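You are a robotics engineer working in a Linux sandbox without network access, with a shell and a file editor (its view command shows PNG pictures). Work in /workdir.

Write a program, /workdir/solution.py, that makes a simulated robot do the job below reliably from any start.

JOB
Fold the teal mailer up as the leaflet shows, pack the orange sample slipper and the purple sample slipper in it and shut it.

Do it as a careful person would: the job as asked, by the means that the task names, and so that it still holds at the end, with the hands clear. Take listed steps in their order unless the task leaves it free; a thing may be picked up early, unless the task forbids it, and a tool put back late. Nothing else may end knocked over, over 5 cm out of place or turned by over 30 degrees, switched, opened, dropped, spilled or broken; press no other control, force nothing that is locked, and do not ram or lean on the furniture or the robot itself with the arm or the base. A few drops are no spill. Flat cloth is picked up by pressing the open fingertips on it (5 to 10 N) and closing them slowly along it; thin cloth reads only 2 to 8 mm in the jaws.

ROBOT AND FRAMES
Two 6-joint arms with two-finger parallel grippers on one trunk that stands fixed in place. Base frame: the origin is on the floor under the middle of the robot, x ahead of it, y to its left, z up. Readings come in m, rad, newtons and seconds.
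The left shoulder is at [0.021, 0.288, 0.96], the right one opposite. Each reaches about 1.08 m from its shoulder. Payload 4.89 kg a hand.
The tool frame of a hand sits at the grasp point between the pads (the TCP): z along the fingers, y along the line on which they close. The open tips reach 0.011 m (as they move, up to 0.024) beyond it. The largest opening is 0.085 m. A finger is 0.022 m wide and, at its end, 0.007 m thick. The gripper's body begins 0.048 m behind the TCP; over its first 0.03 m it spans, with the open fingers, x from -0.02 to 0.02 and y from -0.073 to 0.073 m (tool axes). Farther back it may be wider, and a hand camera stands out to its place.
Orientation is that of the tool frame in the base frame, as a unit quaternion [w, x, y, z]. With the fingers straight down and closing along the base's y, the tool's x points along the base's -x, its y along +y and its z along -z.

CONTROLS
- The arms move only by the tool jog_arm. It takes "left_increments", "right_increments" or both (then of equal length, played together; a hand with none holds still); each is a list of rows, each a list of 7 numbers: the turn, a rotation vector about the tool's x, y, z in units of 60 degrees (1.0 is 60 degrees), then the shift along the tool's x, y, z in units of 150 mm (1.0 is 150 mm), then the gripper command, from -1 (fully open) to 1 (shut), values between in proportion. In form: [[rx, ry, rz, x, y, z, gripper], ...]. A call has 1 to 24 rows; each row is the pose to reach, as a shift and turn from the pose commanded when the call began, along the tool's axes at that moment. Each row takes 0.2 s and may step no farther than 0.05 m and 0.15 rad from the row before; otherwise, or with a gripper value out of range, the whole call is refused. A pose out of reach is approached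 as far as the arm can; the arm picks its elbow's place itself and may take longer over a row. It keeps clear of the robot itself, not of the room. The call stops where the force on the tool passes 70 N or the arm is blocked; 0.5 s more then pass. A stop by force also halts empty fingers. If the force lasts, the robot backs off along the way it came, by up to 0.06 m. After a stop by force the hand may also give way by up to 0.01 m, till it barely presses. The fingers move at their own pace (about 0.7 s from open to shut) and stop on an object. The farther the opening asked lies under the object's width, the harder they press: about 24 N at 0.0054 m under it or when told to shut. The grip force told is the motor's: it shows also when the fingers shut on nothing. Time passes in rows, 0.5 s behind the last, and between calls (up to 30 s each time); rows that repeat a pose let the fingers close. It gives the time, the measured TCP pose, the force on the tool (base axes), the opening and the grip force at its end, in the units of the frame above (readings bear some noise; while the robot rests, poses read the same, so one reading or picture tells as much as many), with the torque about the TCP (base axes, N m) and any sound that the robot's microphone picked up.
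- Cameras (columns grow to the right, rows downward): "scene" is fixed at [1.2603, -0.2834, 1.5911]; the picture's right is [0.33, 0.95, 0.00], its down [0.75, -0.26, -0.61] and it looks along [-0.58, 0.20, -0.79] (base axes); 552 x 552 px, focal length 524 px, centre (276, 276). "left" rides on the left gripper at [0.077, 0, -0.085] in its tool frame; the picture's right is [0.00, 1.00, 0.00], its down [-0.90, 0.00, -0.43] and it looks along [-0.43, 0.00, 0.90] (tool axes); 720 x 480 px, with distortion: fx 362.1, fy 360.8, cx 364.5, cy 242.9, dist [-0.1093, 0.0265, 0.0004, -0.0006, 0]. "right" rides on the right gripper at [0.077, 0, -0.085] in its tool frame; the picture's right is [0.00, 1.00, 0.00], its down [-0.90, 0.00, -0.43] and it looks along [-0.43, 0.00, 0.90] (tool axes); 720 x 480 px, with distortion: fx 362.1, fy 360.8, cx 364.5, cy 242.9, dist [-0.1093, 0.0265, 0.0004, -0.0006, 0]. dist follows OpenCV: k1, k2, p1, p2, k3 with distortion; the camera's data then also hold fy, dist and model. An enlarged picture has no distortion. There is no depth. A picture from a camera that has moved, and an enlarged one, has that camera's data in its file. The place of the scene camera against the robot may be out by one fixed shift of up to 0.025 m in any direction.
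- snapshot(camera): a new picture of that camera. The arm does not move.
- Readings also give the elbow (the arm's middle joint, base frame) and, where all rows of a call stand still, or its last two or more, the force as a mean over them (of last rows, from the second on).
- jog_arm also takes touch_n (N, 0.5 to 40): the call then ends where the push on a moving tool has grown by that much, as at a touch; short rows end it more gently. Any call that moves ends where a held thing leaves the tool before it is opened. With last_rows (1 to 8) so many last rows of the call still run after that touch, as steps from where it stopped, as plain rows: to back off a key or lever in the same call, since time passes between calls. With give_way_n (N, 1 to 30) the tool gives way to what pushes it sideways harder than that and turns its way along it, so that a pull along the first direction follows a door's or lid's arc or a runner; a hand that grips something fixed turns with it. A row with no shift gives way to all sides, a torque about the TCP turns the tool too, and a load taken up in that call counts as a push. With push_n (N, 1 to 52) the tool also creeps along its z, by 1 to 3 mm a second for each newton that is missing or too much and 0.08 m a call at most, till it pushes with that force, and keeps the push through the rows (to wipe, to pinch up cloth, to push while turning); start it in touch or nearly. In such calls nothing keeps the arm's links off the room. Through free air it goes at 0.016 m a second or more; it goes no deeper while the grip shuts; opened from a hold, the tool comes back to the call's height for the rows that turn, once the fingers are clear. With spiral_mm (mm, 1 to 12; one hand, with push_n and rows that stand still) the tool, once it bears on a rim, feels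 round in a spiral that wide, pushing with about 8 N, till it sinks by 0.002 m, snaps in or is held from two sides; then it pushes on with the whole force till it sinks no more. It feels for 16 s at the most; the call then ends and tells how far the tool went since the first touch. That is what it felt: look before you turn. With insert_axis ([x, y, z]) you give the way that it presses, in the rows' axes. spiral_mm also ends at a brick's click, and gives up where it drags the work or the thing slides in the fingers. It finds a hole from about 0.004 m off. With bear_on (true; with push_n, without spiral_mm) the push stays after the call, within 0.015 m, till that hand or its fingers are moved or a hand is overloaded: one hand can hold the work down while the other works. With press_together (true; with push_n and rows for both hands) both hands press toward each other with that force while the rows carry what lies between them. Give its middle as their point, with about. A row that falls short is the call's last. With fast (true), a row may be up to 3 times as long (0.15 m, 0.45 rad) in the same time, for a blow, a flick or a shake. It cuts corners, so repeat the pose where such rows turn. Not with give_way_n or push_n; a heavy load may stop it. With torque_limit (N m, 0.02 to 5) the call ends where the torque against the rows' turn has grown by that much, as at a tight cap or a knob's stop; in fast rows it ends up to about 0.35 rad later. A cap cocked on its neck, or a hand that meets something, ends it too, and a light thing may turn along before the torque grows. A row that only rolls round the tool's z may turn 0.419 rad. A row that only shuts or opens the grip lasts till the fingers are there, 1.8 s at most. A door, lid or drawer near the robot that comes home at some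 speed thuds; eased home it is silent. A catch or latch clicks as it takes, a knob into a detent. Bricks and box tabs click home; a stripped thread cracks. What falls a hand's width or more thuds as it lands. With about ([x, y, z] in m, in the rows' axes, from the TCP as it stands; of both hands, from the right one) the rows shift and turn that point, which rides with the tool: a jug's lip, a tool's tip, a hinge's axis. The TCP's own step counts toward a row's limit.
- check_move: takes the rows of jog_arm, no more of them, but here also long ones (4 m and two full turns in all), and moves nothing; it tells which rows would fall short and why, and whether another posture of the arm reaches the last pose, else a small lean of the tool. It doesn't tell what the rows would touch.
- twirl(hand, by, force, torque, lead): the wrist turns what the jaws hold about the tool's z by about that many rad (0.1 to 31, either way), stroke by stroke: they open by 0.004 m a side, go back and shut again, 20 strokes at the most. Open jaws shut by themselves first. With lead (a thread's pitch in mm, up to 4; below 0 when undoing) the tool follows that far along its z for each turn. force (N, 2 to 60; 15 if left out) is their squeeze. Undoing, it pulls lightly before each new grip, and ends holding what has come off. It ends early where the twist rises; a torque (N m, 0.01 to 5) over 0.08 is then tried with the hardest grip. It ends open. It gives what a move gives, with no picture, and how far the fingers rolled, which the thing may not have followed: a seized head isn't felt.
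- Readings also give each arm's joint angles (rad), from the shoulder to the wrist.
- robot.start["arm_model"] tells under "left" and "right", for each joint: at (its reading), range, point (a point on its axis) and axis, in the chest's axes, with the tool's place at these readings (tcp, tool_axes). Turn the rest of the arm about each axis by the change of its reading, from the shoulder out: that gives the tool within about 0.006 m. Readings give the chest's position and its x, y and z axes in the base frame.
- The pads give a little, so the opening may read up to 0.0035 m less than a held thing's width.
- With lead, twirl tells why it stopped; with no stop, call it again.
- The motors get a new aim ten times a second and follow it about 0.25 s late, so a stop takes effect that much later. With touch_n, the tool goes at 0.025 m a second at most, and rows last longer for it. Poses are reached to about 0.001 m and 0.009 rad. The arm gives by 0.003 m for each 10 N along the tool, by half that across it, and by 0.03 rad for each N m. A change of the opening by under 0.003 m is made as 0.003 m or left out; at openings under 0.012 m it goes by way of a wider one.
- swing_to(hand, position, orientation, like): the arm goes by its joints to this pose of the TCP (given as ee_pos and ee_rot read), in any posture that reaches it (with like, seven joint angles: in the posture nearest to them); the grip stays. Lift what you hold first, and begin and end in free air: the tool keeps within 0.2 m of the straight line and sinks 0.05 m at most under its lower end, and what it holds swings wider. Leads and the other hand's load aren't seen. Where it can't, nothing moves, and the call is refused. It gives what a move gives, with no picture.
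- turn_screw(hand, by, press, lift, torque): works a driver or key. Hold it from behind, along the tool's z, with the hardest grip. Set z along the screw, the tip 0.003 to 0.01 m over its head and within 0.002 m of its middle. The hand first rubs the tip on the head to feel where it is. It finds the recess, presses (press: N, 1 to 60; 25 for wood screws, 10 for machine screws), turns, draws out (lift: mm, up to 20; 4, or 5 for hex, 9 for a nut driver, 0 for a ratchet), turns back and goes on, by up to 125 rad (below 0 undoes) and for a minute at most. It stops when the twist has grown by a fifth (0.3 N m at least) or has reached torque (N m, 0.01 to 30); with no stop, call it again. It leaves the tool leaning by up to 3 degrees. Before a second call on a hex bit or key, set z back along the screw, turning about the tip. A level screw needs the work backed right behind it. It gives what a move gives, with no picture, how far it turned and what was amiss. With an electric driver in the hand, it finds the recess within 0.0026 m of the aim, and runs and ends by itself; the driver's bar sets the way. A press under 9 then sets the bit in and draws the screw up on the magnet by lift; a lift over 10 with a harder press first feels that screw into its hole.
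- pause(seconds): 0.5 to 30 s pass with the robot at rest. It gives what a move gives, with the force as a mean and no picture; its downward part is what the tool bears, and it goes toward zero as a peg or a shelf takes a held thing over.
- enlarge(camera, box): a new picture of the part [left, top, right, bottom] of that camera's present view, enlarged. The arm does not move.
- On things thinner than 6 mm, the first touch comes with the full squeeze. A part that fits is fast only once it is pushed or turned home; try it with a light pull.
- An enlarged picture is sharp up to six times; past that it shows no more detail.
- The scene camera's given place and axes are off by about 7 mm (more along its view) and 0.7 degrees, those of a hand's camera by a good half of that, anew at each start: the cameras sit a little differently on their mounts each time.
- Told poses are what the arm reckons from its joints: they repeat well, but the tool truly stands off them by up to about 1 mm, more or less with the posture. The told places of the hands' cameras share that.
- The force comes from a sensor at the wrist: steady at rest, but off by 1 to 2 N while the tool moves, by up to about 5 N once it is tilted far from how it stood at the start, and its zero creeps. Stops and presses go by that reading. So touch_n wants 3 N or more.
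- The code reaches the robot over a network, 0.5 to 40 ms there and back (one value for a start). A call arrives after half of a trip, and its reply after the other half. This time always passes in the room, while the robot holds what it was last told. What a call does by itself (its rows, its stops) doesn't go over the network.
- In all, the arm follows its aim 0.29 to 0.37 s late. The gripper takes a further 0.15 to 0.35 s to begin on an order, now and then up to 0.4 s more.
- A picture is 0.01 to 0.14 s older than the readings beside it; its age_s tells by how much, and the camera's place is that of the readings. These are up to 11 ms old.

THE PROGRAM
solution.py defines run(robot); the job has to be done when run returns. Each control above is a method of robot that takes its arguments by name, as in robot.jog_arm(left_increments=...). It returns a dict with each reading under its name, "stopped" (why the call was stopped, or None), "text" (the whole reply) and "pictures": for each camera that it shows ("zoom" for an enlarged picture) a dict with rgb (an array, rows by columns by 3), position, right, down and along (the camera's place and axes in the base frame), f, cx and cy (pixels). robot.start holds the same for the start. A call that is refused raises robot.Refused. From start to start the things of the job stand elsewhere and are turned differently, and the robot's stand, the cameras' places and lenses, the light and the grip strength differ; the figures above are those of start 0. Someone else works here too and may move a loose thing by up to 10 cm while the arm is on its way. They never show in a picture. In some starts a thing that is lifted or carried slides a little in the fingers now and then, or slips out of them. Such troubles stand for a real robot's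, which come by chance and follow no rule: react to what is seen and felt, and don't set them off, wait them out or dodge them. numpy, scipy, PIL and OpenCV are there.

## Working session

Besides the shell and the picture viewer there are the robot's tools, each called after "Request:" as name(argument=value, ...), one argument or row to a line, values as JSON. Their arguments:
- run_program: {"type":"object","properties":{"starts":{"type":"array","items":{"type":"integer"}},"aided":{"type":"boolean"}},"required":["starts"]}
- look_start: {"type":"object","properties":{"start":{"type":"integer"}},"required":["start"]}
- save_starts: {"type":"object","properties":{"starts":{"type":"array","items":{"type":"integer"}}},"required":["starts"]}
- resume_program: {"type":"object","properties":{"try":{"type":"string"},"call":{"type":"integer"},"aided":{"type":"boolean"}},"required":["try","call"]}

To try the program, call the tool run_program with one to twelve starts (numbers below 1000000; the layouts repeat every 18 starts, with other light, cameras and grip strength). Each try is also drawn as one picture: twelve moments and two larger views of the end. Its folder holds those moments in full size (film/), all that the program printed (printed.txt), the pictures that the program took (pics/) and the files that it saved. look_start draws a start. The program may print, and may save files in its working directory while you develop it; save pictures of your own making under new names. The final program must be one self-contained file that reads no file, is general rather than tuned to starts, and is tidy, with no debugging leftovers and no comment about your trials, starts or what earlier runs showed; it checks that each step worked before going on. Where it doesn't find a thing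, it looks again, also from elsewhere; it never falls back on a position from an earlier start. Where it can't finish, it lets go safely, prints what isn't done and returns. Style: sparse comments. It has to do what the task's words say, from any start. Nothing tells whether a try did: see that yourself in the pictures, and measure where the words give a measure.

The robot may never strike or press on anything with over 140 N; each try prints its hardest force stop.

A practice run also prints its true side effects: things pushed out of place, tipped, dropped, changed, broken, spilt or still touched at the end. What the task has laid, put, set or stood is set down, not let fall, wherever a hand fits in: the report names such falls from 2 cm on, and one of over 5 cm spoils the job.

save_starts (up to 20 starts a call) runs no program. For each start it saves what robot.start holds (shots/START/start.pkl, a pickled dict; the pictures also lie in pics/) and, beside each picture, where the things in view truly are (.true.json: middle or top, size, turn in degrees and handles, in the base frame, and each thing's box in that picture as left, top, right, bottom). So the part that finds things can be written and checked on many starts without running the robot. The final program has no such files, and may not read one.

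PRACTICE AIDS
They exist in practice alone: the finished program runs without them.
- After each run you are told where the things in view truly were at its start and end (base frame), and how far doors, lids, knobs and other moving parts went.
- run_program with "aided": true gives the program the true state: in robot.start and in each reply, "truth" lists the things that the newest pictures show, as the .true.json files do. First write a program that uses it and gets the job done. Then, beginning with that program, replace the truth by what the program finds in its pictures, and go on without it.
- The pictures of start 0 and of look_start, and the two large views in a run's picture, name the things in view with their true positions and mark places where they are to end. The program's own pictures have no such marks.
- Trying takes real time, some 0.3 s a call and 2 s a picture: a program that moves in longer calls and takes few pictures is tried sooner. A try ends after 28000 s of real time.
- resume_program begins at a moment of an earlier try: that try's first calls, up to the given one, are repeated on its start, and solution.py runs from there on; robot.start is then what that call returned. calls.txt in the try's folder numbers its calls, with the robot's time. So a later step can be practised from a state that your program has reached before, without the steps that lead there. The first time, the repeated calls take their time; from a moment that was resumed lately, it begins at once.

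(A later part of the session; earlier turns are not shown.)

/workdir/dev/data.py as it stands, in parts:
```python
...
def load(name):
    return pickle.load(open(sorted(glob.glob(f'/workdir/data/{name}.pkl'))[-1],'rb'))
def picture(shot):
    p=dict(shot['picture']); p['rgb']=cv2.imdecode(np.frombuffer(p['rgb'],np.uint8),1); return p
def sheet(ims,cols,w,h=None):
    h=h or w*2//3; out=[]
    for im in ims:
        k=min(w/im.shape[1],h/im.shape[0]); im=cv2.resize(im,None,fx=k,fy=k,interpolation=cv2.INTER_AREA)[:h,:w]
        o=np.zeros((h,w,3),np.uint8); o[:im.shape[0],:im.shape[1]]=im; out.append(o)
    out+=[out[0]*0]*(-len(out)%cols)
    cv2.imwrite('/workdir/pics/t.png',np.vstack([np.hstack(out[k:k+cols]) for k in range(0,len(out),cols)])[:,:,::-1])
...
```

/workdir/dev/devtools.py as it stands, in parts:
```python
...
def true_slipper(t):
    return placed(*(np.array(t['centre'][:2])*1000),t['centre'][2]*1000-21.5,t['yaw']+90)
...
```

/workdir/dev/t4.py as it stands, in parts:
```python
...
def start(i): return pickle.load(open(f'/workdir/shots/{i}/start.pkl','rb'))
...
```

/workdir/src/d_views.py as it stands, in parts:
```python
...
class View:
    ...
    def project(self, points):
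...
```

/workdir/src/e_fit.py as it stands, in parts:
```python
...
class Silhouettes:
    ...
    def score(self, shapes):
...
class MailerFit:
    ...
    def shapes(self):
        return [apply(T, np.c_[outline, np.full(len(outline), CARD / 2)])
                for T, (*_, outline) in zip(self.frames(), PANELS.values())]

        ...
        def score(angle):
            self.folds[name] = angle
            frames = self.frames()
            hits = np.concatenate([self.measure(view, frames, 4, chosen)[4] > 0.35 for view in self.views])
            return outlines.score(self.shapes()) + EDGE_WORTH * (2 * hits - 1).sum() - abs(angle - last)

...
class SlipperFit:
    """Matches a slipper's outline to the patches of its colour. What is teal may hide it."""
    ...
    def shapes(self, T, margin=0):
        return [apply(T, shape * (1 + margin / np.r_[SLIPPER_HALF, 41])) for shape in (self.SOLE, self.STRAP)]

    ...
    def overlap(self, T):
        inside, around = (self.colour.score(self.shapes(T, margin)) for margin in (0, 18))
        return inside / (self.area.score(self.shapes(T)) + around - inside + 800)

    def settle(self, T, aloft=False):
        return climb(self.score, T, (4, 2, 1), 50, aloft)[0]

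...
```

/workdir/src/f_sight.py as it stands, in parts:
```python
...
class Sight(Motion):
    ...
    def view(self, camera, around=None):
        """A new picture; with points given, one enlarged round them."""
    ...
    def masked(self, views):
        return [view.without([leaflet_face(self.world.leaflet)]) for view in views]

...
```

Request:
run_program(
  starts=[20,21,23,24,26,28],
  aided=true,
)

```text
start 20: the program ran to its end; ended at 783 s after 458 calls; force stops 0; side effects: none; picture: runs/051_start20/film.png
truly, at the start (base frame, m): teal mailer middle [0.733, 0.081, 0.741], turned 28.0 degrees; orange sample slipper middle [0.35, 0.03, 0.761], turned 21.0 degrees; teal mailer inside top [0.731, 0.084, 0.743], turned 28.0 degrees; purple sample slipper middle [1.052, 0.111, 0.761], turned 29.0 degrees; teal mailer left lid wing middle [0.539, 0.204, 0.741], turned to 0.0 degrees (shut 90.0, open 0.0); teal mailer tuck flap middle [0.595, 0.339, 0.741], turned to -0.0 degrees (shut 90.0, open 0.0); teal mailer lid middle [0.64, 0.256, 0.741], turned to -0.0 degrees (shut 90.0, open 0.0); teal mailer left inner wall middle [0.553, -0.016, 0.741], turned to 0.0 degrees (shut 90.0, open 0.0); teal mailer left back ear middle [0.574, 0.108, 0.741], turned to 0.0 degrees (shut 90.0, open 0.0); teal mailer left front ear middle [0.667, -0.067, 0.741], turned to -0.0 degrees (shut 90.0, open 0.0); teal mailer left wall top middle [0.584, 0.001, 0.741], turned to 0.0 degrees (shut 90.0, open 0.0); teal mailer left outer wall middle [0.615, 0.018, 0.741], turned to 0.0 degrees (shut 90.0, open 0.0); teal mailer back wall middle [0.686, 0.169, 0.741], turned to -0.0 degrees (shut 90.0, open 0.0); teal mailer right lid wing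 middle [0.74, 0.311, 0.741], turned to 0.0 degrees (shut 90.0, open 0.0); mailer leaflet middle [0.745, 0.487, 0.873], turned -5.0 degrees; teal mailer front wall middle [0.78, -0.007, 0.741], turned to 0.0 degrees (shut 90.0, open 0.0)
truly, at the end (base frame, m): teal mailer middle [0.494, 0.007, 0.741], turned -89.0 degrees; teal mailer left wall top middle [0.492, 0.105, 0.807], turned to 85.0 degrees (shut 90.0, open 0.0); teal mailer right wall top middle [0.496, -0.091, 0.807], turned to 84.5 degrees (shut 90.0, open 0.0); teal mailer right front ear middle [0.459, -0.092, 0.773], turned to 89.6 degrees (shut 90.0, open 0.0); teal mailer left lid wing middle [0.492, 0.096, 0.78], turned to 91.1 degrees (shut 90.0, open 0.0); teal mailer right lid wing middle [0.496, -0.083, 0.78], turned to 88.9 degrees (shut 90.0, open 0.0); teal mailer left outer wall middle [0.491, 0.108, 0.774], turned to 89.6 degrees (shut 90.0, open 0.0); teal mailer left inner wall middle [0.492, 0.101, 0.775], turned to 94.4 degrees (shut 90.0, open 0.0); teal mailer right outer wall middle [0.497, -0.094, 0.774], turned to 89.6 degrees (shut 90.0, open 0.0); teal mailer right inner wall middle [0.496, -0.087, 0.775], turned to 95.0 degrees (shut 90.0, open 0.0); teal mailer lid middle [0.494, 0.007, 0.804], turned to 91.0 degrees (shut 90.0, open 0.0); teal mailer front wall middle [0.426, 0.005, 0.774], turned to 89.3 degrees (shut 90.0, open 0.0); teal mailer tuck flap middle [0.429, 0.005, 0.773], turned to 88.6 degrees (shut 90.0, open 0.0); teal mailer back wall middle [0.561, 0.009, 0.774], turned to 91.0 degrees (shut 90.0, open 0.0)
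truly, parts that move: teal mailer left lid wing turns from 90 (shut) to 0 (open) degrees: 0 at the start, 0 to 172 on the way, 91.1 at the end; teal mailer tuck flap turns from 90 (shut) to 0 (open) degrees: -0 at the start, -0 to 107.8 on the way, 88.6 at the end; teal mailer lid turns from 90 (shut) to 0 (open) degrees: -0 at the start, -10.8 to 91 on the way, 91 at the end; teal mailer left inner wall turns from 90 (shut) to 0 (open) degrees: 0 at the start, 0 to 112.9 on the way, 94.4 at the end; teal mailer left back ear turns from 90 (shut) to 0 (open) degrees: 0 at the start, -64.1 to 168.2 on the way, 89.6 at the end; teal mailer left front ear turns from 90 (shut) to 0 (open) degrees: -0 at the start, -78.9 to 169.3 on the way, 89.6 at the end; teal mailer left wall top turns from 90 (shut) to 0 (open) degrees: 0 at the start, 0 to 98.9 on the way, 85 at the end; teal mailer left outer wall turns from 90 (shut) to 0 (open) degrees: 0 at the start, -0.1 to 90.4 on the way, 89.6 at the end
folding the front wall: the flap slipped off the finger
lifting the back wall: the flap slipped off the finger
done

start 21: the program ran to its end; ended at 803 s after 450 calls; force stops 0; side effects: none; picture: runs/051_start21/film.png
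truly, at the start (base frame, m): teal mailer middle [0.785, 0.005, 0.741], turned 67.0 degrees; orange sample slipper middle [0.351, -0.039, 0.761], turned -25.0 degrees; teal mailer inside top [0.782, 0.006, 0.743], turned 67.0 degrees; purple sample slipper middle [1.021, 0.041, 0.761], turned -147.0 degrees; teal mailer tuck flap middle [0.514, 0.117, 0.741], turned to -0.0 degrees (shut 90.0, open 0.0); teal mailer right lid wing middle [0.644, 0.187, 0.741], turned to 0.0 degrees (shut 90.0, open 0.0); teal mailer lid middle [0.602, 0.081, 0.741], turned to 0.0 degrees (shut 90.0, open 0.0); teal mailer left lid wing middle [0.557, -0.024, 0.741], turned to 0.0 degrees (shut 90.0, open 0.0); teal mailer back wall middle [0.693, 0.043, 0.741], turned to -0.0 degrees (shut 90.0, open 0.0); teal mailer right back ear middle [0.743, 0.161, 0.741], turned to 0.0 degrees (shut 90.0, open 0.0); teal mailer left inner wall middle [0.707, -0.184, 0.741], turned to -0.0 degrees (shut 90.0, open 0.0); teal mailer left wall top middle [0.72, -0.152, 0.741], turned to -0.0 degrees (shut 90.0, open 0.0); mailer leaflet middle [0.714, 0.454, 0.873], turned 2.0 degrees; teal mailer left back ear middle [0.645, -0.075, 0.741], turned to 0.0 degrees (shut 90.0, open 0.0); teal mailer left outer wall middle [0.734, -0.119, 0.741], turned to -0.0 degrees (shut 90.0, open 0.0); teal mailer left front ear middle [0.827, -0.151, 0.741], turned to -0.0 degrees (shut 90.0, open 0.0)
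truly, at the end (base frame, m): teal mailer middle [0.51, -0.025, 0.741], turned -98.0 degrees; teal mailer right wall top middle [0.497, -0.122, 0.807], turned to 87.9 degrees (shut 90.0, open 0.0); teal mailer left wall top middle [0.523, 0.072, 0.807], turned to 84.1 degrees (shut 90.0, open 0.0); teal mailer right front ear middle [0.46, -0.117, 0.773], turned to 89.6 degrees (shut 90.0, open 0.0); teal mailer right lid wing middle [0.498, -0.113, 0.78], turned to 91.1 degrees (shut 90.0, open 0.0); teal mailer left lid wing middle [0.522, 0.063, 0.78], turned to 90.9 degrees (shut 90.0, open 0.0); teal mailer right outer wall middle [0.497, -0.125, 0.774], turned to 89.6 degrees (shut 90.0, open 0.0); teal mailer right inner wall middle [0.498, -0.118, 0.775], turned to 91.4 degrees (shut 90.0, open 0.0); teal mailer left outer wall middle [0.523, 0.075, 0.774], turned to 89.6 degrees (shut 90.0, open 0.0); teal mailer left inner wall middle [0.523, 0.068, 0.775], turned to 95.2 degrees (shut 90.0, open 0.0); teal mailer lid middle [0.511, -0.025, 0.804], turned to 91.0 degrees (shut 90.0, open 0.0); teal mailer front wall middle [0.443, -0.016, 0.774], turned to 89.3 degrees (shut 90.0, open 0.0); teal mailer tuck flap middle [0.446, -0.016, 0.773], turned to 88.6 degrees (shut 90.0, open 0.0); teal mailer back wall middle [0.576, -0.034, 0.774], turned to 91.0 degrees (shut 90.0, open 0.0)
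truly, parts that move: teal mailer tuck flap turns from 90 (shut) to 0 (open) degrees: -0 at the start, -0 to 108.5 on the way, 88.6 at the end; teal mailer right lid wing turns from 90 (shut) to 0 (open) degrees: 0 at the start, 0 to 172 on the way, 91.1 at the end; teal mailer lid turns from 90 (shut) to 0 (open) degrees: 0 at the start, -11.1 to 91 on the way, 91 at the end; teal mailer left lid wing turns from 90 (shut) to 0 (open) degrees: 0 at the start, 0 to 172 on the way, 90.9 at the end; teal mailer back wall turns from 90 (shut) to 0 (open) degrees: -0 at the start, -0 to 161.4 on the way, 91 at the end; teal mailer right back ear turns from 90 (shut) to 0 (open) degrees: 0 at the start, -70.9 to 166.3 on the way, 89.6 at the end; teal mailer left inner wall turns from 90 (shut) to 0 (open) degrees: -0 at the start, -0 to 110.6 on the way, 95.2 at the end; teal mailer left wall top turns from 90 (shut) to 0 (open) degrees: -0 at the start, -0 to 96.4 on the way, 84.1 at the end
packing the slippers: a move was stopped (stopped in row 3 (right hand): the held thing left the tool; the commanded pose is now the measured one)
done

start 23: the program ran to its end; ended at 256 s after 185 calls; force stops 0; side effects: gift sample orange on the floor; gift sample orange was dropped, not set down; picture: runs/051_start23/film.png
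truly, at the start (base frame, m): teal mailer middle [0.745, 0.02, 0.741], turned -24.0 degrees; orange sample slipper middle [0.413, 0.004, 0.761], turned -38.0 degrees; teal mailer inside top [0.747, 0.023, 0.743], turned -24.0 degrees; purple sample slipper middle [1.035, 0.071, 0.761], turned -174.0 degrees; mailer leaflet middle [0.748, 0.515, 0.873], turned 0.0 degrees; teal mailer left lid wing middle [0.721, 0.249, 0.741], turned to 0.0 degrees (shut 90.0, open 0.0); teal mailer tuck flap middle [0.862, 0.289, 0.741], turned to -0.0 degrees (shut 90.0, open 0.0); teal mailer lid middle [0.824, 0.202, 0.741], turned to -0.0 degrees (shut 90.0, open 0.0); teal mailer left back ear middle [0.667, 0.161, 0.741], turned to 0.0 degrees (shut 90.0, open 0.0); teal mailer back wall middle [0.785, 0.112, 0.741], turned to -0.0 degrees (shut 90.0, open 0.0); teal mailer left outer wall middle [0.623, 0.073, 0.741], turned to 0.0 degrees (shut 90.0, open 0.0); teal mailer left wall top middle [0.59, 0.088, 0.741], turned to 0.0 degrees (shut 90.0, open 0.0); teal mailer right lid wing middle [0.929, 0.158, 0.741], turned to 0.0 degrees (shut 90.0, open 0.0); teal mailer left inner wall middle [0.557, 0.102, 0.741], turned to 0.0 degrees (shut 90.0, open 0.0); teal mailer front wall middle [0.705, -0.072, 0.741], turned to 0.0 degrees (shut 90.0, open 0.0); teal mailer left front ear middle [0.588, -0.02, 0.741], turned to -0.0 degrees (shut 90.0, open 0.0)
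truly, at the end (base frame, m): teal mailer middle [0.745, 0.02, 0.742], turned -24.0 degrees; teal mailer inside top [0.747, 0.023, 0.743], turned -24.0 degrees; purple sample slipper middle [1.035, 0.071, 0.761], turned -174.0 degrees; teal mailer left back ear middle [0.667, 0.161, 0.742], turned to 0.0 degrees (shut 90.0, open 0.0); teal mailer left wall top middle [0.59, 0.088, 0.742], turned to -0.0 degrees (shut 90.0, open 0.0); teal mailer front wall middle [0.705, -0.072, 0.741], turned to -0.0 degrees (shut 90.0, open 0.0); teal mailer left inner wall middle [0.557, 0.102, 0.742], turned to -0.0 degrees (shut 90.0, open 0.0); teal mailer left front ear middle [0.588, -0.02, 0.741], turned to -0.0 degrees (shut 90.0, open 0.0); teal mailer left outer wall middle [0.623, 0.073, 0.742], turned to 0.0 degrees (shut 90.0, open 0.0); teal mailer left lid wing middle [0.721, 0.249, 0.741], turned to 0.0 degrees (shut 90.0, open 0.0); teal mailer back wall middle [0.785, 0.112, 0.741], turned to 0.0 degrees (shut 90.0, open 0.0); teal mailer right front ear middle [0.823, -0.122, 0.741], turned to -0.0 degrees (shut 90.0, open 0.0); teal mailer lid middle [0.824, 0.202, 0.741], turned to -0.0 degrees (shut 90.0, open 0.0)
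truly, parts that move: teal mailer left lid wing turns from 90 (shut) to 0 (open) degrees: 0 at the start, 0 to 0 on the way, 0 at the end; teal mailer tuck flap turns from 90 (shut) to 0 (open) degrees: -0 at the start, -0 to -0 on the way, -0 at the end; teal mailer lid turns from 90 (shut) to 0 (open) degrees: -0 at the start, -0 to -0 on the way, -0 at the end; teal mailer left back ear turns from 90 (shut) to 0 (open) degrees: 0 at the start, 0 to 0 on the way, 0 at the end; teal mailer back wall turns from 90 (shut) to 0 (open) degrees: -0 at the start, -0 to -0 on the way, 0 at the end; teal mailer left outer wall turns from 90 (shut) to 0 (open) degrees: 0 at the start, 0 to 0 on the way, 0 at the end; teal mailer left wall top turns from 90 (shut) to 0 (open) degrees: 0 at the start, 0 to 0 on the way, -0 at the end; teal mailer right lid wing turns from 90 (shut) to 0 (open) degrees: 0 at the start, 0 to 0 on the way, 0 at the end
folding the front wall: the slipper has been moved
folding the front wall: a move was stopped (stopped in row 2 (left hand): the held thing left the tool; the commanded pose is now the measured one)
folding the front wall: a move was stopped (stopped in row 2 (left hand): the held thing left the tool; the commanded pose is now the measured one)
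folding the front wall: a move was stopped (stopped in row 2 (left hand): the held thing left the tool; the commanded pose is now the measured one)
folding the front wall: a move was stopped (stopped in row 2 (left hand): the held thing left the tool; the commanded pose is now the measured one)
folding the front wall: a move was stopped (stopped in row 2 (left hand): the held thing left the tool; the commanded pose is now the measured one)
folding the front wall: a move was stopped (stopped in row 2 (left hand): the held thing left the tool; the commanded pose is now the measured one)
folding the front wall: a move was stopped (stopped in row 2 (left hand): the held thing left the tool; the commanded pose is now the measured one)
folding the front wall: a move was stopped (stopped in row 2 (left hand): the held thing left the tool; the commanded pose is now the measured one)
folding the front wall: a move was stopped (stopped in row 2 (left hand): the held thing left the tool; the commanded pose is now the measured one)
folding the front wall: a move was stopped (stopped in row 2 (left hand): the held thing left the tool; the commanded pose is now the measured one)
['folding the front wall']

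start 24: the program ran to its end; ended at 858 s after 536 calls; force stops 0; side effects: none; picture: runs/051_start24/film.png
truly, at the start (base frame, m): teal mailer middle [0.746, -0.161, 0.741], turned -43.0 degrees; orange sample slipper middle [0.459, 0.104, 0.761], turned -86.0 degrees; teal mailer inside top [0.749, -0.158, 0.743], turned -43.0 degrees; purple sample slipper middle [1.091, -0.156, 0.761], turned 99.0 degrees; teal mailer left inner wall middle [0.596, -0.022, 0.741], turned to 0.0 degrees (shut 90.0, open 0.0); teal mailer left back ear middle [0.719, -0.001, 0.741], turned to 0.0 degrees (shut 90.0, open 0.0); teal mailer front wall middle [0.679, -0.234, 0.741], turned to 0.0 degrees (shut 90.0, open 0.0); teal mailer left wall top middle [0.622, -0.046, 0.741], turned to 0.0 degrees (shut 90.0, open 0.0); teal mailer left lid wing middle [0.798, 0.064, 0.741], turned to 0.0 degrees (shut 90.0, open 0.0); teal mailer left outer wall middle [0.648, -0.07, 0.741], turned to 0.0 degrees (shut 90.0, open 0.0); teal mailer left front ear middle [0.585, -0.147, 0.741], turned to -0.0 degrees (shut 90.0, open 0.0); teal mailer right front ear middle [0.774, -0.32, 0.741], turned to -0.0 degrees (shut 90.0, open 0.0); mailer leaflet middle [0.975, 0.24, 0.873], turned -38.0 degrees; teal mailer back wall middle [0.814, -0.087, 0.741], turned to -0.0 degrees (shut 90.0, open 0.0); teal mailer lid middle [0.881, -0.015, 0.741], turned to -0.0 degrees (shut 90.0, open 0.0); teal mailer right outer wall middle [0.845, -0.251, 0.741], turned to 0.0 degrees (shut 90.0, open 0.0)
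truly, at the end (base frame, m): teal mailer middle [0.519, 0.011, 0.741], turned -88.0 degrees; teal mailer left wall top middle [0.517, 0.109, 0.807], turned to 78.4 degrees (shut 90.0, open 0.0); teal mailer right wall top middle [0.522, -0.086, 0.807], turned to 86.5 degrees (shut 90.0, open 0.0); teal mailer right lid wing middle [0.522, -0.078, 0.78], turned to 90.4 degrees (shut 90.0, open 0.0); teal mailer left lid wing middle [0.517, 0.101, 0.78], turned to 90.4 degrees (shut 90.0, open 0.0); teal mailer left inner wall middle [0.517, 0.105, 0.776], turned to 100.8 degrees (shut 90.0, open 0.0); teal mailer left outer wall middle [0.517, 0.112, 0.774], turned to 89.7 degrees (shut 90.0, open 0.0); teal mailer right outer wall middle [0.522, -0.09, 0.774], turned to 89.6 degrees (shut 90.0, open 0.0); teal mailer right inner wall middle [0.522, -0.082, 0.775], turned to 92.9 degrees (shut 90.0, open 0.0); teal mailer lid middle [0.52, 0.011, 0.804], turned to 91.1 degrees (shut 90.0, open 0.0); teal mailer front wall middle [0.452, 0.01, 0.774], turned to 89.3 degrees (shut 90.0, open 0.0); teal mailer tuck flap middle [0.455, 0.01, 0.773], turned to 88.5 degrees (shut 90.0, open 0.0); teal mailer back wall middle [0.586, 0.013, 0.774], turned to 90.9 degrees (shut 90.0, open 0.0)
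truly, parts that move: teal mailer left inner wall turns from 90 (shut) to 0 (open) degrees: 0 at the start, 0 to 113.9 on the way, 100.8 at the end; teal mailer left back ear turns from 90 (shut) to 0 (open) degrees: 0 at the start, -68.7 to 168.4 on the way, 89.6 at the end; teal mailer front wall turns from 90 (shut) to 0 (open) degrees: 0 at the start, 0 to 162 on the way, 89.3 at the end; teal mailer left wall top turns from 90 (shut) to 0 (open) degrees: 0 at the start, 0 to 83.8 on the way, 78.4 at the end; teal mailer left lid wing turns from 90 (shut) to 0 (open) degrees: 0 at the start, 0 to 170.9 on the way, 90.4 at the end; teal mailer left outer wall turns from 90 (shut) to 0 (open) degrees: 0 at the start, -0.1 to 90.4 on the way, 89.7 at the end; teal mailer left front ear turns from 90 (shut) to 0 (open) degrees: -0 at the start, -78.9 to 167.8 on the way, 89.6 at the end; teal mailer right front ear turns from 90 (shut) to 0 (open) degrees: -0 at the start, -78.9 to 169.9 on the way, 89.6 at the end
lifting the back wall: the flap slipped off the finger
packing the slippers: a move was stopped (stopped in row 5 (right hand): the held thing left the tool; the commanded pose is now the measured one)
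packing the slippers: a move was stopped (stopped in row 2 (right hand): the held thing left the tool; the commanded pose is now the measured one)
packing the slippers: a move was stopped (stopped in row 14 (left hand): the held thing left the tool; the commanded pose is now the measured one)
done

start 26: the program ran to its end; ended at 695 s after 430 calls; force stops 0; side effects: gift sample purple on the floor; picture: runs/051_start26/film.png
truly, at the start (base frame, m): teal mailer middle [0.709, -0.325, 0.741], turned -44.0 degrees; orange sample slipper middle [0.427, -0.06, 0.761], turned 153.0 degrees; teal mailer inside top [0.712, -0.322, 0.743], turned -44.0 degrees; purple sample slipper middle [0.908, -0.556, 0.761], turned -43.0 degrees; teal mailer left inner wall middle [0.561, -0.184, 0.741], turned to 0.0 degrees (shut 90.0, open 0.0); teal mailer left front ear middle [0.548, -0.308, 0.741], turned to -0.0 degrees (shut 90.0, open 0.0); teal mailer left back ear middle [0.684, -0.165, 0.741], turned to 0.0 degrees (shut 90.0, open 0.0); teal mailer left wall top middle [0.586, -0.208, 0.741], turned to 0.0 degrees (shut 90.0, open 0.0); teal mailer front wall middle [0.64, -0.397, 0.741], turned to 0.0 degrees (shut 90.0, open 0.0); teal mailer left lid wing middle [0.764, -0.101, 0.741], turned to 0.0 degrees (shut 90.0, open 0.0); teal mailer left outer wall middle [0.612, -0.233, 0.741], turned to 0.0 degrees (shut 90.0, open 0.0); teal mailer right front ear middle [0.733, -0.484, 0.741], turned to -0.0 degrees (shut 90.0, open 0.0)
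truly, at the end (base frame, m): teal mailer middle [0.496, -0.037, 0.741], turned -89.0 degrees; orange sample slipper middle [0.673, 0.211, 0.761], turned -50.0 degrees; teal mailer inside top [0.5, -0.036, 0.743], turned -89.0 degrees; purple sample slipper middle [0.503, -0.396, 0.021], turned 22.0 degrees; teal mailer tuck flap middle [0.569, -0.035, 0.967], turned to 1.1 degrees (shut 90.0, open 0.0); teal mailer right lid wing middle [0.568, -0.149, 0.874], turned to 0.9 degrees (shut 90.0, open 0.0); teal mailer left lid wing middle [0.564, 0.078, 0.874], turned to 1.7 degrees (shut 90.0, open 0.0); teal mailer lid middle [0.566, -0.035, 0.872], turned to -1.3 degrees (shut 90.0, open 0.0); teal mailer right wall top middle [0.497, -0.134, 0.807], turned to 85.2 degrees (shut 90.0, open 0.0); teal mailer left wall top middle [0.494, 0.061, 0.807], turned to 84.5 degrees (shut 90.0, open 0.0); teal mailer front wall middle [0.428, -0.038, 0.774], turned to 90.3 degrees (shut 90.0, open 0.0); teal mailer right inner wall middle [0.497, -0.13, 0.775], turned to 94.1 degrees (shut 90.0, open 0.0)
truly, parts that move: teal mailer left inner wall turns from 90 (shut) to 0 (open) degrees: 0 at the start, 0 to 109 on the way, 94.9 at the end; teal mailer left front ear turns from 90 (shut) to 0 (open) degrees: -0 at the start, -78.9 to 165.4 on the way, 89.6 at the end; teal mailer left back ear turns from 90 (shut) to 0 (open) degrees: 0 at the start, -75.5 to 169.8 on the way, 89.6 at the end; teal mailer left wall top turns from 90 (shut) to 0 (open) degrees: 0 at the start, 0 to 97.5 on the way, 84.5 at the end; teal mailer front wall turns from 90 (shut) to 0 (open) degrees: 0 at the start, 0 to 162.2 on the way, 90.3 at the end; teal mailer left lid wing turns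 from 90 (shut) to 0 (open) degrees: 0 at the start, 0 to 1.7 on the way, 1.7 at the end; teal mailer left outer wall turns from 90 (shut) to 0 (open) degrees: 0 at the start, 0 to 90.4 on the way, 89.6 at the end; teal mailer right front ear turns from 90 (shut) to 0 (open) degrees: -0 at the start, -78.9 to 171 on the way, 89.6 at the end
lifting the back wall: the flap slipped off the finger
packing the slippers: a move was stopped (stopped in row 17 (right hand): the held thing left the tool; the commanded pose is now the measured one)
looking: a slipper cannot be found
looking: a slipper cannot be found
looking: a slipper cannot be found
['packing the slippers']

start 28: the program ran to its end; ended at 1078 s after 682 calls; force stops 1, the hardest at 70 N; side effects: none; picture: runs/051_start28/film.png
truly, at the start (base frame, m): teal mailer middle [0.674, -0.111, 0.741], turned -89.0 degrees; orange sample slipper middle [0.34, 0.062, 0.761], turned 6.0 degrees; teal mailer inside top [0.678, -0.111, 0.743], turned -89.0 degrees; purple sample slipper middle [0.9, -0.351, 0.761], turned -177.0 degrees; teal mailer right inner wall middle [0.679, -0.316, 0.741], turned to 0.0 degrees (shut 90.0, open 0.0); teal mailer right wall top middle [0.678, -0.281, 0.741], turned to 0.0 degrees (shut 90.0, open 0.0); teal mailer left inner wall middle [0.67, 0.093, 0.741], turned to 0.0 degrees (shut 90.0, open 0.0); teal mailer right outer wall middle [0.677, -0.245, 0.741], turned to 0.0 degrees (shut 90.0, open 0.0); teal mailer right front ear middle [0.578, -0.241, 0.741], turned to -0.0 degrees (shut 90.0, open 0.0); teal mailer left wall top middle [0.671, 0.058, 0.741], turned to 0.0 degrees (shut 90.0, open 0.0); teal mailer left outer wall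 middle [0.672, 0.022, 0.741], turned to 0.0 degrees (shut 90.0, open 0.0); teal mailer right back ear middle [0.776, -0.237, 0.741], turned to 0.0 degrees (shut 90.0, open 0.0); teal mailer left front ear middle [0.573, 0.014, 0.741], turned to -0.0 degrees (shut 90.0, open 0.0); teal mailer left back ear middle [0.77, 0.018, 0.741], turned to 0.0 degrees (shut 90.0, open 0.0); mailer leaflet middle [0.949, 0.212, 0.873], turned -33.0 degrees; teal mailer front wall middle [0.575, -0.114, 0.741], turned to 0.0 degrees (shut 90.0, open 0.0)
truly, at the end (base frame, m): teal mailer middle [0.503, 0.013, 0.741], turned -87.0 degrees; teal mailer left wall top middle [0.499, 0.111, 0.807], turned to 85.0 degrees (shut 90.0, open 0.0); teal mailer right wall top middle [0.508, -0.085, 0.807], turned to 84.6 degrees (shut 90.0, open 0.0); teal mailer left lid wing middle [0.499, 0.103, 0.78], turned to 89.1 degrees (shut 90.0, open 0.0); teal mailer right lid wing middle [0.507, -0.076, 0.78], turned to 90.5 degrees (shut 90.0, open 0.0); teal mailer left outer wall middle [0.499, 0.114, 0.774], turned to 89.6 degrees (shut 90.0, open 0.0); teal mailer left inner wall middle [0.499, 0.107, 0.775], turned to 94.4 degrees (shut 90.0, open 0.0); teal mailer right outer wall middle [0.508, -0.088, 0.774], turned to 89.6 degrees (shut 90.0, open 0.0); teal mailer right inner wall middle [0.508, -0.081, 0.775], turned to 94.7 degrees (shut 90.0, open 0.0); teal mailer lid middle [0.504, 0.013, 0.804], turned to 91.1 degrees (shut 90.0, open 0.0); teal mailer front wall middle [0.435, 0.01, 0.774], turned to 89.3 degrees (shut 90.0, open 0.0); teal mailer tuck flap middle [0.439, 0.01, 0.773], turned to 88.5 degrees (shut 90.0, open 0.0); teal mailer back wall middle [0.57, 0.016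, 0.774], turned to 90.9 degrees (shut 90.0, open 0.0)
truly, parts that move: teal mailer right inner wall turns from 90 (shut) to 0 (open) degrees: 0 at the start, 0 to 111.6 on the way, 94.7 at the end; teal mailer right wall top turns from 90 (shut) to 0 (open) degrees: 0 at the start, 0 to 99.2 on the way, 84.6 at the end; teal mailer left inner wall turns from 90 (shut) to 0 (open) degrees: 0 at the start, 0 to 110.3 on the way, 94.4 at the end; teal mailer right outer wall turns from 90 (shut) to 0 (open) degrees: 0 at the start, 0 to 90.4 on the way, 89.6 at the end; teal mailer right front ear turns from 90 (shut) to 0 (open) degrees: -0 at the start, -78.9 to 169.6 on the way, 89.6 at the end; teal mailer left wall top turns from 90 (shut) to 0 (open) degrees: 0 at the start, 0 to 98.5 on the way, 85 at the end; teal mailer left outer wall turns from 90 (shut) to 0 (open) degrees: 0 at the start, -0.1 to 90.4 on the way, 89.6 at the end; teal mailer right back ear turns from 90 (shut) to 0 (open) degrees: 0 at the start, -76 to 165.1 on the way, 89.6 at the end
folding the front wall: the flap slipped off the finger
folding the front wall: the flap slipped off the finger
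folding the front wall: the flap slipped off the finger
lifting the back wall: the flap slipped off the finger
lifting the back wall: the flap slipped off the finger
lifting the back wall: the flap slipped off the finger
lifting the back wall: the flap slipped off the finger
folding the left side: a move was stopped (stopped in row 4 (right hand): the force on the tool passed its limit at 70 N (the readings are from after the stop); the commanded pose is now the measured one)
packing the slippers: a move was stopped (stopped in row 2 (right hand): the held thing left the tool; the commanded pose is now the measured one)
packing the slippers: a move was stopped (stopped in row 2 (right hand): the held thing left the tool; the commanded pose is now the measured one)
packing the slippers: a move was stopped (stopped in row 2 (right hand): the held thing left the tool; the commanded pose is now the measured one)
done
```

```bash
cd /workdir; sort -k2 -n /tmp/mem.txt | tail -1; wc -l /tmp/mem.txt; dev/l.sh 51 23 0 75 'view<|^truth|withdraw' | cut -c1-210
```

```text
22:14:47 1388 2596 1.04
58 /tmp/mem.txt
STEP finding the things at call 0
#5 travel L[-44.9 103.7 373.1] f[-0.1 -0.4 0.3] w85 | BOX [2.7 1.2 1] 0.0
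#7 travel L[-46.1 38.5 373.6] f[0.3 0.3 0.4] w85
#10 travel R[-82.4 -4.7 373.3] f[0 -0.1 0] w85
#12 travel R[-26.1 -37.5 374] f[-0.4 0.2 -0.1] w85
SURVEY0 (745,20,741.2,-24) err [-0.2 -0.4] -0.0 sup 0.99/2048
leaflet err 7 corner [258.1 -113.6] -1
STEP feeling for the table at call 17
#18 travel L[-0 58.3 14.7] f[0 0 0.3] w0
confirm1 sup 0.98/323 apart 0.5 true 1.9
#22 feel_table L[-0.3 58.2 1.9] f[0.3 -0.2 1.6] w0 STOP stopped in row 7 (left hand): the force on the tool changed by as much as was asked; the c
#23 feel_table L[-0.3 58.3 1.8] f[-2.1 -0.5 8.7] w0
#24 feel_table L[0.3 57.8 15.4] f[0.2 -0.5 -0.3] w0
LOOK2 (745,20,740.5,-24) err [-0.3 -0.3] -0.0 sup 0.98/581 x2
STEP folding the front wall at call 28
take orange left [29 0 18 8 0 90 64]
 MOVED orange sample slipper [413 4 761 -38] -> [477 -31 761 -39]
#29 travel L[-287.5 -111.8 68.2] f[0.9 0.1 1.2] w63
take3 (745,20,740.5,-24) err [-0.3 -0.2] 0.1
TROUBLE folding the front wall Trouble('the slipper has been moved') clear_away set_aside move_slipper take take
#33 come_free L[-287.1 -112.3 68.1] f[0.7 -0.2 1.2] w79
#34 come_free L[-286.6 -108.8 97.1] f[0.4 -0.5 0.4] w79
LOOK4 (745,20,740.5,-24) err [-0.3 -0.4] -0.0 sup 0.99/582
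STEP folding the front wall at call 38
take orange left [29 0 18 8 0 90 64]
#39 travel L[-213.8 -118 67.1] f[0.7 -0.1 0.9] w63
#43 take L[-215.4 -123.5 29.4] f[0.4 0.4 1.3] w63
#44 take L[-215.7 -125.2 18.4] f[-0.6 0.1 3.1] w63
 MOVED orange sample slipper [477 -31 761 -39] -> [472 -36 770 -43] tilt 8
#45 take L[-215.6 -125.5 19.6] f[0.7 0.5 1.9] w32
 MOVED orange sample slipper [472 -36 770 -43] -> [476 -31 798 -40] tilt 29
#46 take L[-215.9 -125.5 38.8] f[0.5 -0.2 0.5] w38 STOP stopped in row 2 (left hand): the held thing left the tool; the commanded pose is now the
take5 (745,20,740.5,-24) err [-0.3 -0.2] 0.1
TROUBLE folding the front wall Trouble('a move was stopped (stopped in row 2 (left hand): the held thing left the tool; the commanded pose is now the measured one)') clear_away set_aside move_slipper take take 
 MOVED orange sample slipper [476 -31 798 -40] -> [475 -33 761 -41]
#47 come_free L[-216 -125 38.4] f[0.6 0.1 1.1] w54
#48 come_free L[-215.1 -120.9 67.5] f[0.6 -0.1 0.8] w54
LOOK6 (745,20,740.5,-24) err [-0.3 -0.5] -0.0 sup 0.99/582
STEP folding the front wall at call 52
take orange left [29 0 18 8 0 90 64]
#53 travel L[-213.1 -122.9 67.3] f[0.3 0.1 1.2] w63
#57 take L[-216.2 -128.6 29.8] f[0.6 -0.4 1.1] w63
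#58 take L[-216.8 -130 18.5] f[0.6 0.4 2] w63
 MOVED orange sample slipper [475 -33 761 -41] -> [470 -40 769 -43] tilt 7
#59 take L[-216.2 -129.6 19.7] f[0.6 0.1 1.7] w32
 MOVED orange sample slipper [470 -40 769 -43] -> [477 -31 808 -49] tilt 58
#60 take L[-217.1 -129.6 36.8] f[0.8 0.1 0.8] w18 STOP stopped in row 2 (left hand): the held thing left the tool; the commanded pose is now the
take7 (745,20,740.5,-24) err [-0.4 -0.3] 0.1
TROUBLE folding the front wall Trouble('a move was stopped (stopped in row 2 (left hand): the held thing left the tool; the commanded pose is now the measured one)') clear_away set_aside move_slipper take take 
#61 come_free L[-216.8 -129.5 37.4] f[0.8 -0.1 0.8] w34
 MOVED orange sample slipper [474 -34 811 -54] -> [476 -36 801 -43] tilt 45
#62 come_free L[-215.5 -126 66.9] f[0.6 -0.6 0.8] w34
 MOVED orange sample slipper [476 -36 801 -43] -> [448 -62 761 -47]
LOOK8 (745,20,740.5,-24) err [-0.3 -0.4] -0.0 sup 0.98/583
STEP folding the front wall at call 66
take orange left [29 0 18 8 0 90 64]
#67 travel L[-222.6 -160.7 67.4] f[0.3 0.5 1.2] w66
#71 take L[-226.8 -165.8 29.4] f[0.6 0.1 1.4] w63
#72 take L[-227.3 -167.4 17.8] f[1 -0 3.1] w63
 MOVED orange sample slipper [448 -62 760 -47] -> [446 -61 785 -56] tilt 23
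#73 take L[-227.8 -166.8 23] f[-0.8 0.1 3.5] w36
 MOVED orange sample slipper [446 -61 785 -56] -> [452 -59 798 -54] tilt 38
#74 take L[-227.5 -167 38.2] f[0.5 -0.2 1.1] w27 STOP stopped in row 2 (left hand): the held thing left the tool; the commanded pose is now the
take9 (745,20,740.5,-24) err [-0.3 -0.3] 0.0
TROUBLE folding the front wall Trouble('a move was stopped (stopped in row 2 (left hand): the held thing left the tool; the commanded pose is now the measured one)') clear_away set_aside move_slipper take take 
 MOVED orange sample slipper [452 -59 798 -54] -> [452 -63 761 -48]
#75 come_free L[-227.3 -166.7 38.1] f[0.7 0 0.8] w44
```

```bash
cd /workdir && for s in 21 24 26 28; do echo == $s; n=$(grep -m1 "STEP packing" runs/051_start$s/log.txt | awk '{print $NF}'); dev/l.sh 51 $s $n 9999 'view<|^truth|withdraw' | grep "^take \|MOVED.*slipper\|TROUBLE\|^bring" | sed 's/MOVED \(.\)[a-z]* sample slipper \[[^]]*\] ->/\1/; s/TROUBLE packing the slippers Trouble(.a move was stopped (stopped in//; s/the commanded pose is now the measured one//' | cut -c1-130; done
```

```text
== 21
take purple right [29 0 24.9 8 -50 270 64]
 p [1013 45 763 -140] tilt 2
 p [1013 45 783 -140] tilt 2
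 p [444 -19 1044 -177] tilt 13
 p [542 -16 852 177] tilt 3
bring26 planned [29 0 24.9 270] seen [15.1 0.2 26.9 -96.9] true [37.3 -1.1 22.7 -96.6] 3
 p [549 -2 854 170] tilt 3
 p [549 -2 767 170] tilt 3
 row 3 (right hand): the held thing left the tool; )') pack move_slipper go play
take orange left [29 0 18 8 0 270 64]
 o [282 -69 784 -3] tilt 3
 o [459 -17 903 122] tilt 3
 o [487 -2 852 168] tilt 3
bring29 planned [29 0 18 270] seen [31.9 0.6 17 279.2] true [35.9 0.7 15.8 273.6] 3
 o [482 -5 767 178] tilt 3
== 24
take purple right [48 0 8.5 28.2 -10.3 -20 82]
 p [1103 -165 759 90] tilt 1
 row 5 (right hand): the held thing left the tool; )') pack set_aside move_slipper take take shift go play
take purple right [48 0 10.1 37.6 -13.7 -20 82]
 p [1111 -174 757 85] tilt 3
 row 2 (right hand): the held thing left the tool; )') pack set_aside move_slipper take take shift go play
take purple right [48 0 10.1 40 0 0 82]
 p [1112 -174 779 85]
 p [826 -194 781 138]
bring32 planned [48 0 10.1 0] seen [45.9 2 8.1 361.1] true [48.7 1.7 11.1 362.2] 0
 p [828 -192 761 140] tilt 1
take purple right [29 0 21.1 8 -20 270 64]
 p [832 -185 781 144] tilt 2
 p [551 33 850 -175] tilt 2
bring35 planned [29 0 21.1 270] seen [11.7 -2 23.1 260.8] true [37.5 -0.8 21.6 266.1] 2
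 p [554 50 853 176] tilt 2
 p [554 50 766 176] tilt 2
 p [555 36 764 174]
take orange left [29 0 18 8 0 270 64]
 o [623 320 782 -120] tilt 2
 o [767 150 763 -120] tilt 5
 row 14 (left hand): the held thing left the tool; )') pack move_slipper bring bring travel go play
take orange left [29 0 18 8 0 270 64]
 o [769 148 781 -122] tilt 2
 o [506 25 932 180] tilt 2
 o [495 21 850 180] tilt 2
bring40 planned [29 0 18 270] seen [25.2 -2 22 -85.4] true [27 -2.5 18.5 -88.9] 2
 o [491 24 765 -176] tilt 3
== 26
take purple right [29 0 21.1 8 20 90 64]
 p [904 -563 764 -41] tilt 3
 p [904 -564 783 -41] tilt 3
 p [459 -692 434 -34] tilt 20
 row 17 (right hand): the held thing left the tool; )') pack move_slipper bring bring travel go play
 p [503 -396 21 22]
TROUBLE looking Trouble('a slipper cannot be found') look
TROUBLE looking Trouble('a slipper cannot be found') look
TROUBLE looking Trouble('a slipper cannot be found') look
== 28
take purple right [29 0 21.1 8 -20 270 64]
 row 2 (right hand): the held thing left the tool; )') pack move_slipper take take shift go play
take purple right [29 0 21.1 8 -20 270 64]
 p [899 -349 781 -168] tilt 2
 p [902 -354 761 -163]
 row 2 (right hand): the held thing left the tool; )') pack move_slipper bring bring travel go play
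take purple right [29 0 21.1 8 -20 270 64]
 p [896 -375 795 -90] tilt 46
 row 2 (right hand): the held thing left the tool; )') pack move_slipper take take shift go play
 p [913 -362 761 -69]
take purple right [29 0 21.1 0.7 21.5 110 76]
 p [921 -371 762 -50] tilt 2
 p [920 -371 780 -50] tilt 2
 p [504 -74 1046 4] tilt 7
 p [542 7 849 18] tilt 2
bring45 planned [29 0 21.1 110] seen [25.9 -7.1 7.1 -266] true [27.9 3.6 22.4 -268] 2
 p [542 2 835 2] tilt 2
 p [542 2 765 2] tilt 2
take orange left [29 0 18 8 0 270 64]
 o [339 54 763 2] tilt 2
 o [339 53 783 2] tilt 2
 o [467 46 902 132] tilt 4
 o [478 33 852 180] tilt 3
bring48 planned [29 0 18 270] seen [33 -0.3 18 271.1] true [36.6 -1 16.3 272.8] 3
 o [477 29 767 -179] tilt 3
```

```bash
cd /workdir/dev && cat > rec.py <<'E'
# rec.py RUN START K...: pictures of recorded looks -> pics/t.png ; Rec(run,start).at(k) -> views
from data import *
class Rec(Job):
    def __init__(s,run,start):
        s.dir=sorted(glob.glob(f'/workdir/data/{int(run):03d}_start{start}')+glob.glob(f'/workdir/data/{int(run):03d}_start{start}_*'))[-1]
        class R: Refused=KeyError
        R.start=pickle.load(open(s.dir+'/start.pkl','rb')); super().__init__(R); s.count=len(glob.glob(s.dir+'/*.pkl'))-1
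    def call(s,name,**k):
        s.reading=s.shot['reading']; p=picture(s.shot); s.rgb=p['rgb']; return {'pictures':{s.shot['camera']:p}}
    def get(s,k): return pickle.load(open(f'{s.dir}/{k}.pkl','rb'))
    def at(s,k):
        D=s.D=s.get(k); out=[]; s.T={}
        for n,c in s.cameras.items(): c.seat=D['seats'][n]
        s.world.__dict__.update(copy.deepcopy(D['before'] or D['after'])); s.aim=D['aim']
        for s.shot in D['shots']: out.append(s.view(s.shot['camera'])); out[-1].rgb=s.rgb; s.T.update(s.shot['truth'])
        return s.masked(out)
if __name__=='__main__':
    r=Rec(*sys.argv[1:3]); ims=[]
    for k in sys.argv[3:]:
        for v in r.at(k):
            im=v.rgb.copy(); cv2.drawContours(im,cv2.findContours((v.layers['clear']>.5).astype(np.uint8),cv2.RETR_LIST,1)[0],-1,(255,255,0),2); ims.append(im)
    sheet(ims,3,480)
E
cat > /tmp/a.py <<'E'
from rec import *
ims=[]
for st,k in ((23,5),(21,26),(24,35),(28,45)):
    r=Rec(51,st); V=r.at(k); name='orange' if st==23 else 'purple'; T=true_slipper(r.T[name+' sample slipper']); f=SlipperFit(V,name,T[:3,3])
    print(st,f.overlap(T),f.score(T),f.score(f.settle(T,True)),(np.linalg.inv(T)@f.settle(T,True))[:3,3])
    for v in V:
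        im=v.rgb.copy(); cv2.drawContours(im,cv2.findContours((v.layers['clear']>.5).astype(np.uint8),cv2.RETR_LIST,1)[0],-1,(255,255,0),2)
        for s in f.shapes(T): cv2.polylines(im,[cv2.convexHull(v.project(s).astype(np.int32))],True,(0,255,0),1)
        ims.append(im)
sheet(ims,3,480)
E
PYTHONPATH=. python3 /tmp/a.py
```

```text
Traceback (most recent call last):
  File "/tmp/a.py", line 1, in <module>
    from rec import *
  File "/workdir/dev/rec.py", line 2, in <module>
    from data import *
  File "/workdir/dev/data.py", line 2, in <module>
    from devtools import *
  File "/workdir/dev/devtools.py", line 2, in <module>
    from a_geometry import *
  File "/workdir/src/a_geometry.py", line 5, in <module>
    import cv2
ModuleNotFoundError: No module named 'cv2'
```

View /workdir/pics/t.png

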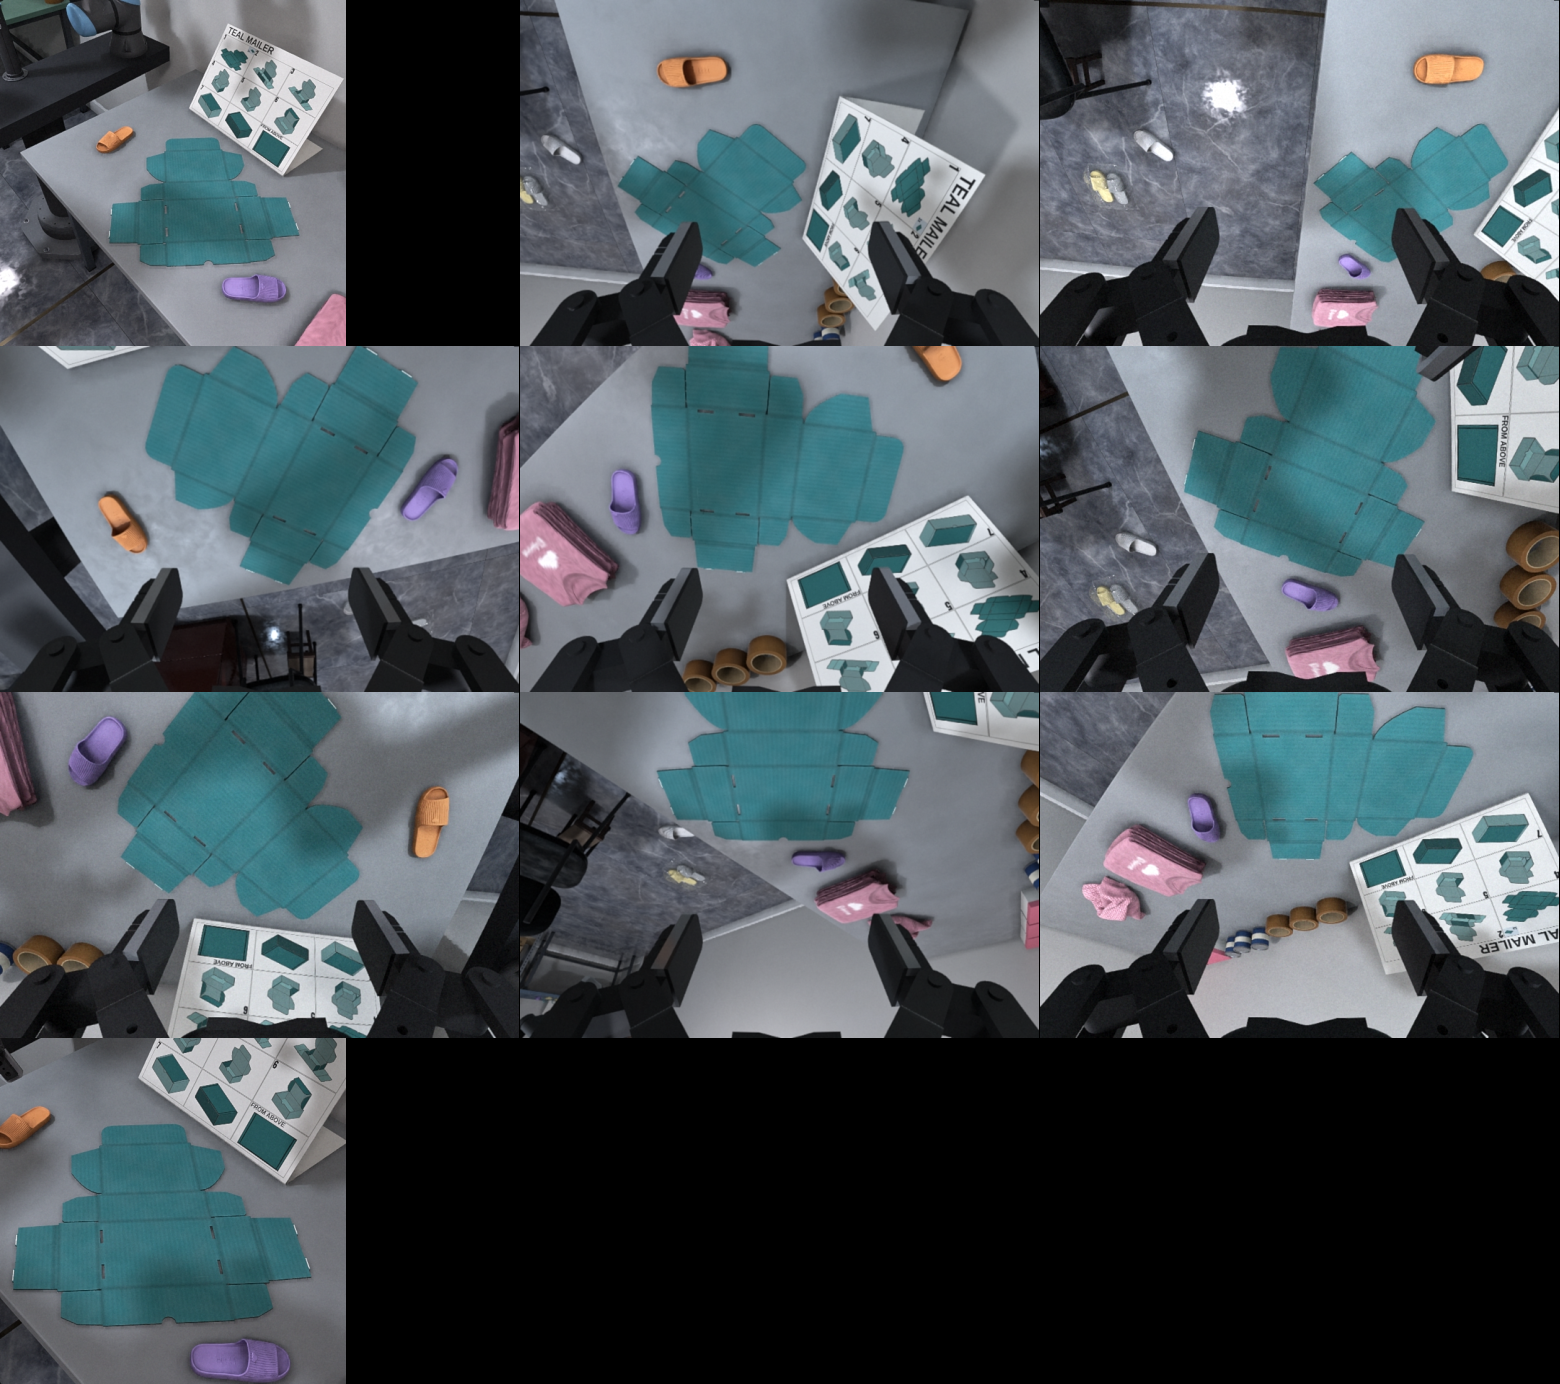

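```bash
cd /workdir/dev && cp /tmp/a.py a.py && sed -i 's/sheet(ims,3,480)/sheet(ims,3,420)/' a.py && python3 a.py
```

```text
23 0.8700168054100063 6282.36376953125 6319.341003417969 [ 0. -1.  0.]
21 0.6171888838229604 1625.6671447753906 2090.952362060547 [22.  -0.5 -4. ]
24 0.6696602713978781 2189.6021118164062 2532.7418823242188 [25.   0.1 -2. ]
28 0.5921224792876953 1129.073989868164 1397.8802795410156 [-8.  5.  9.]
```

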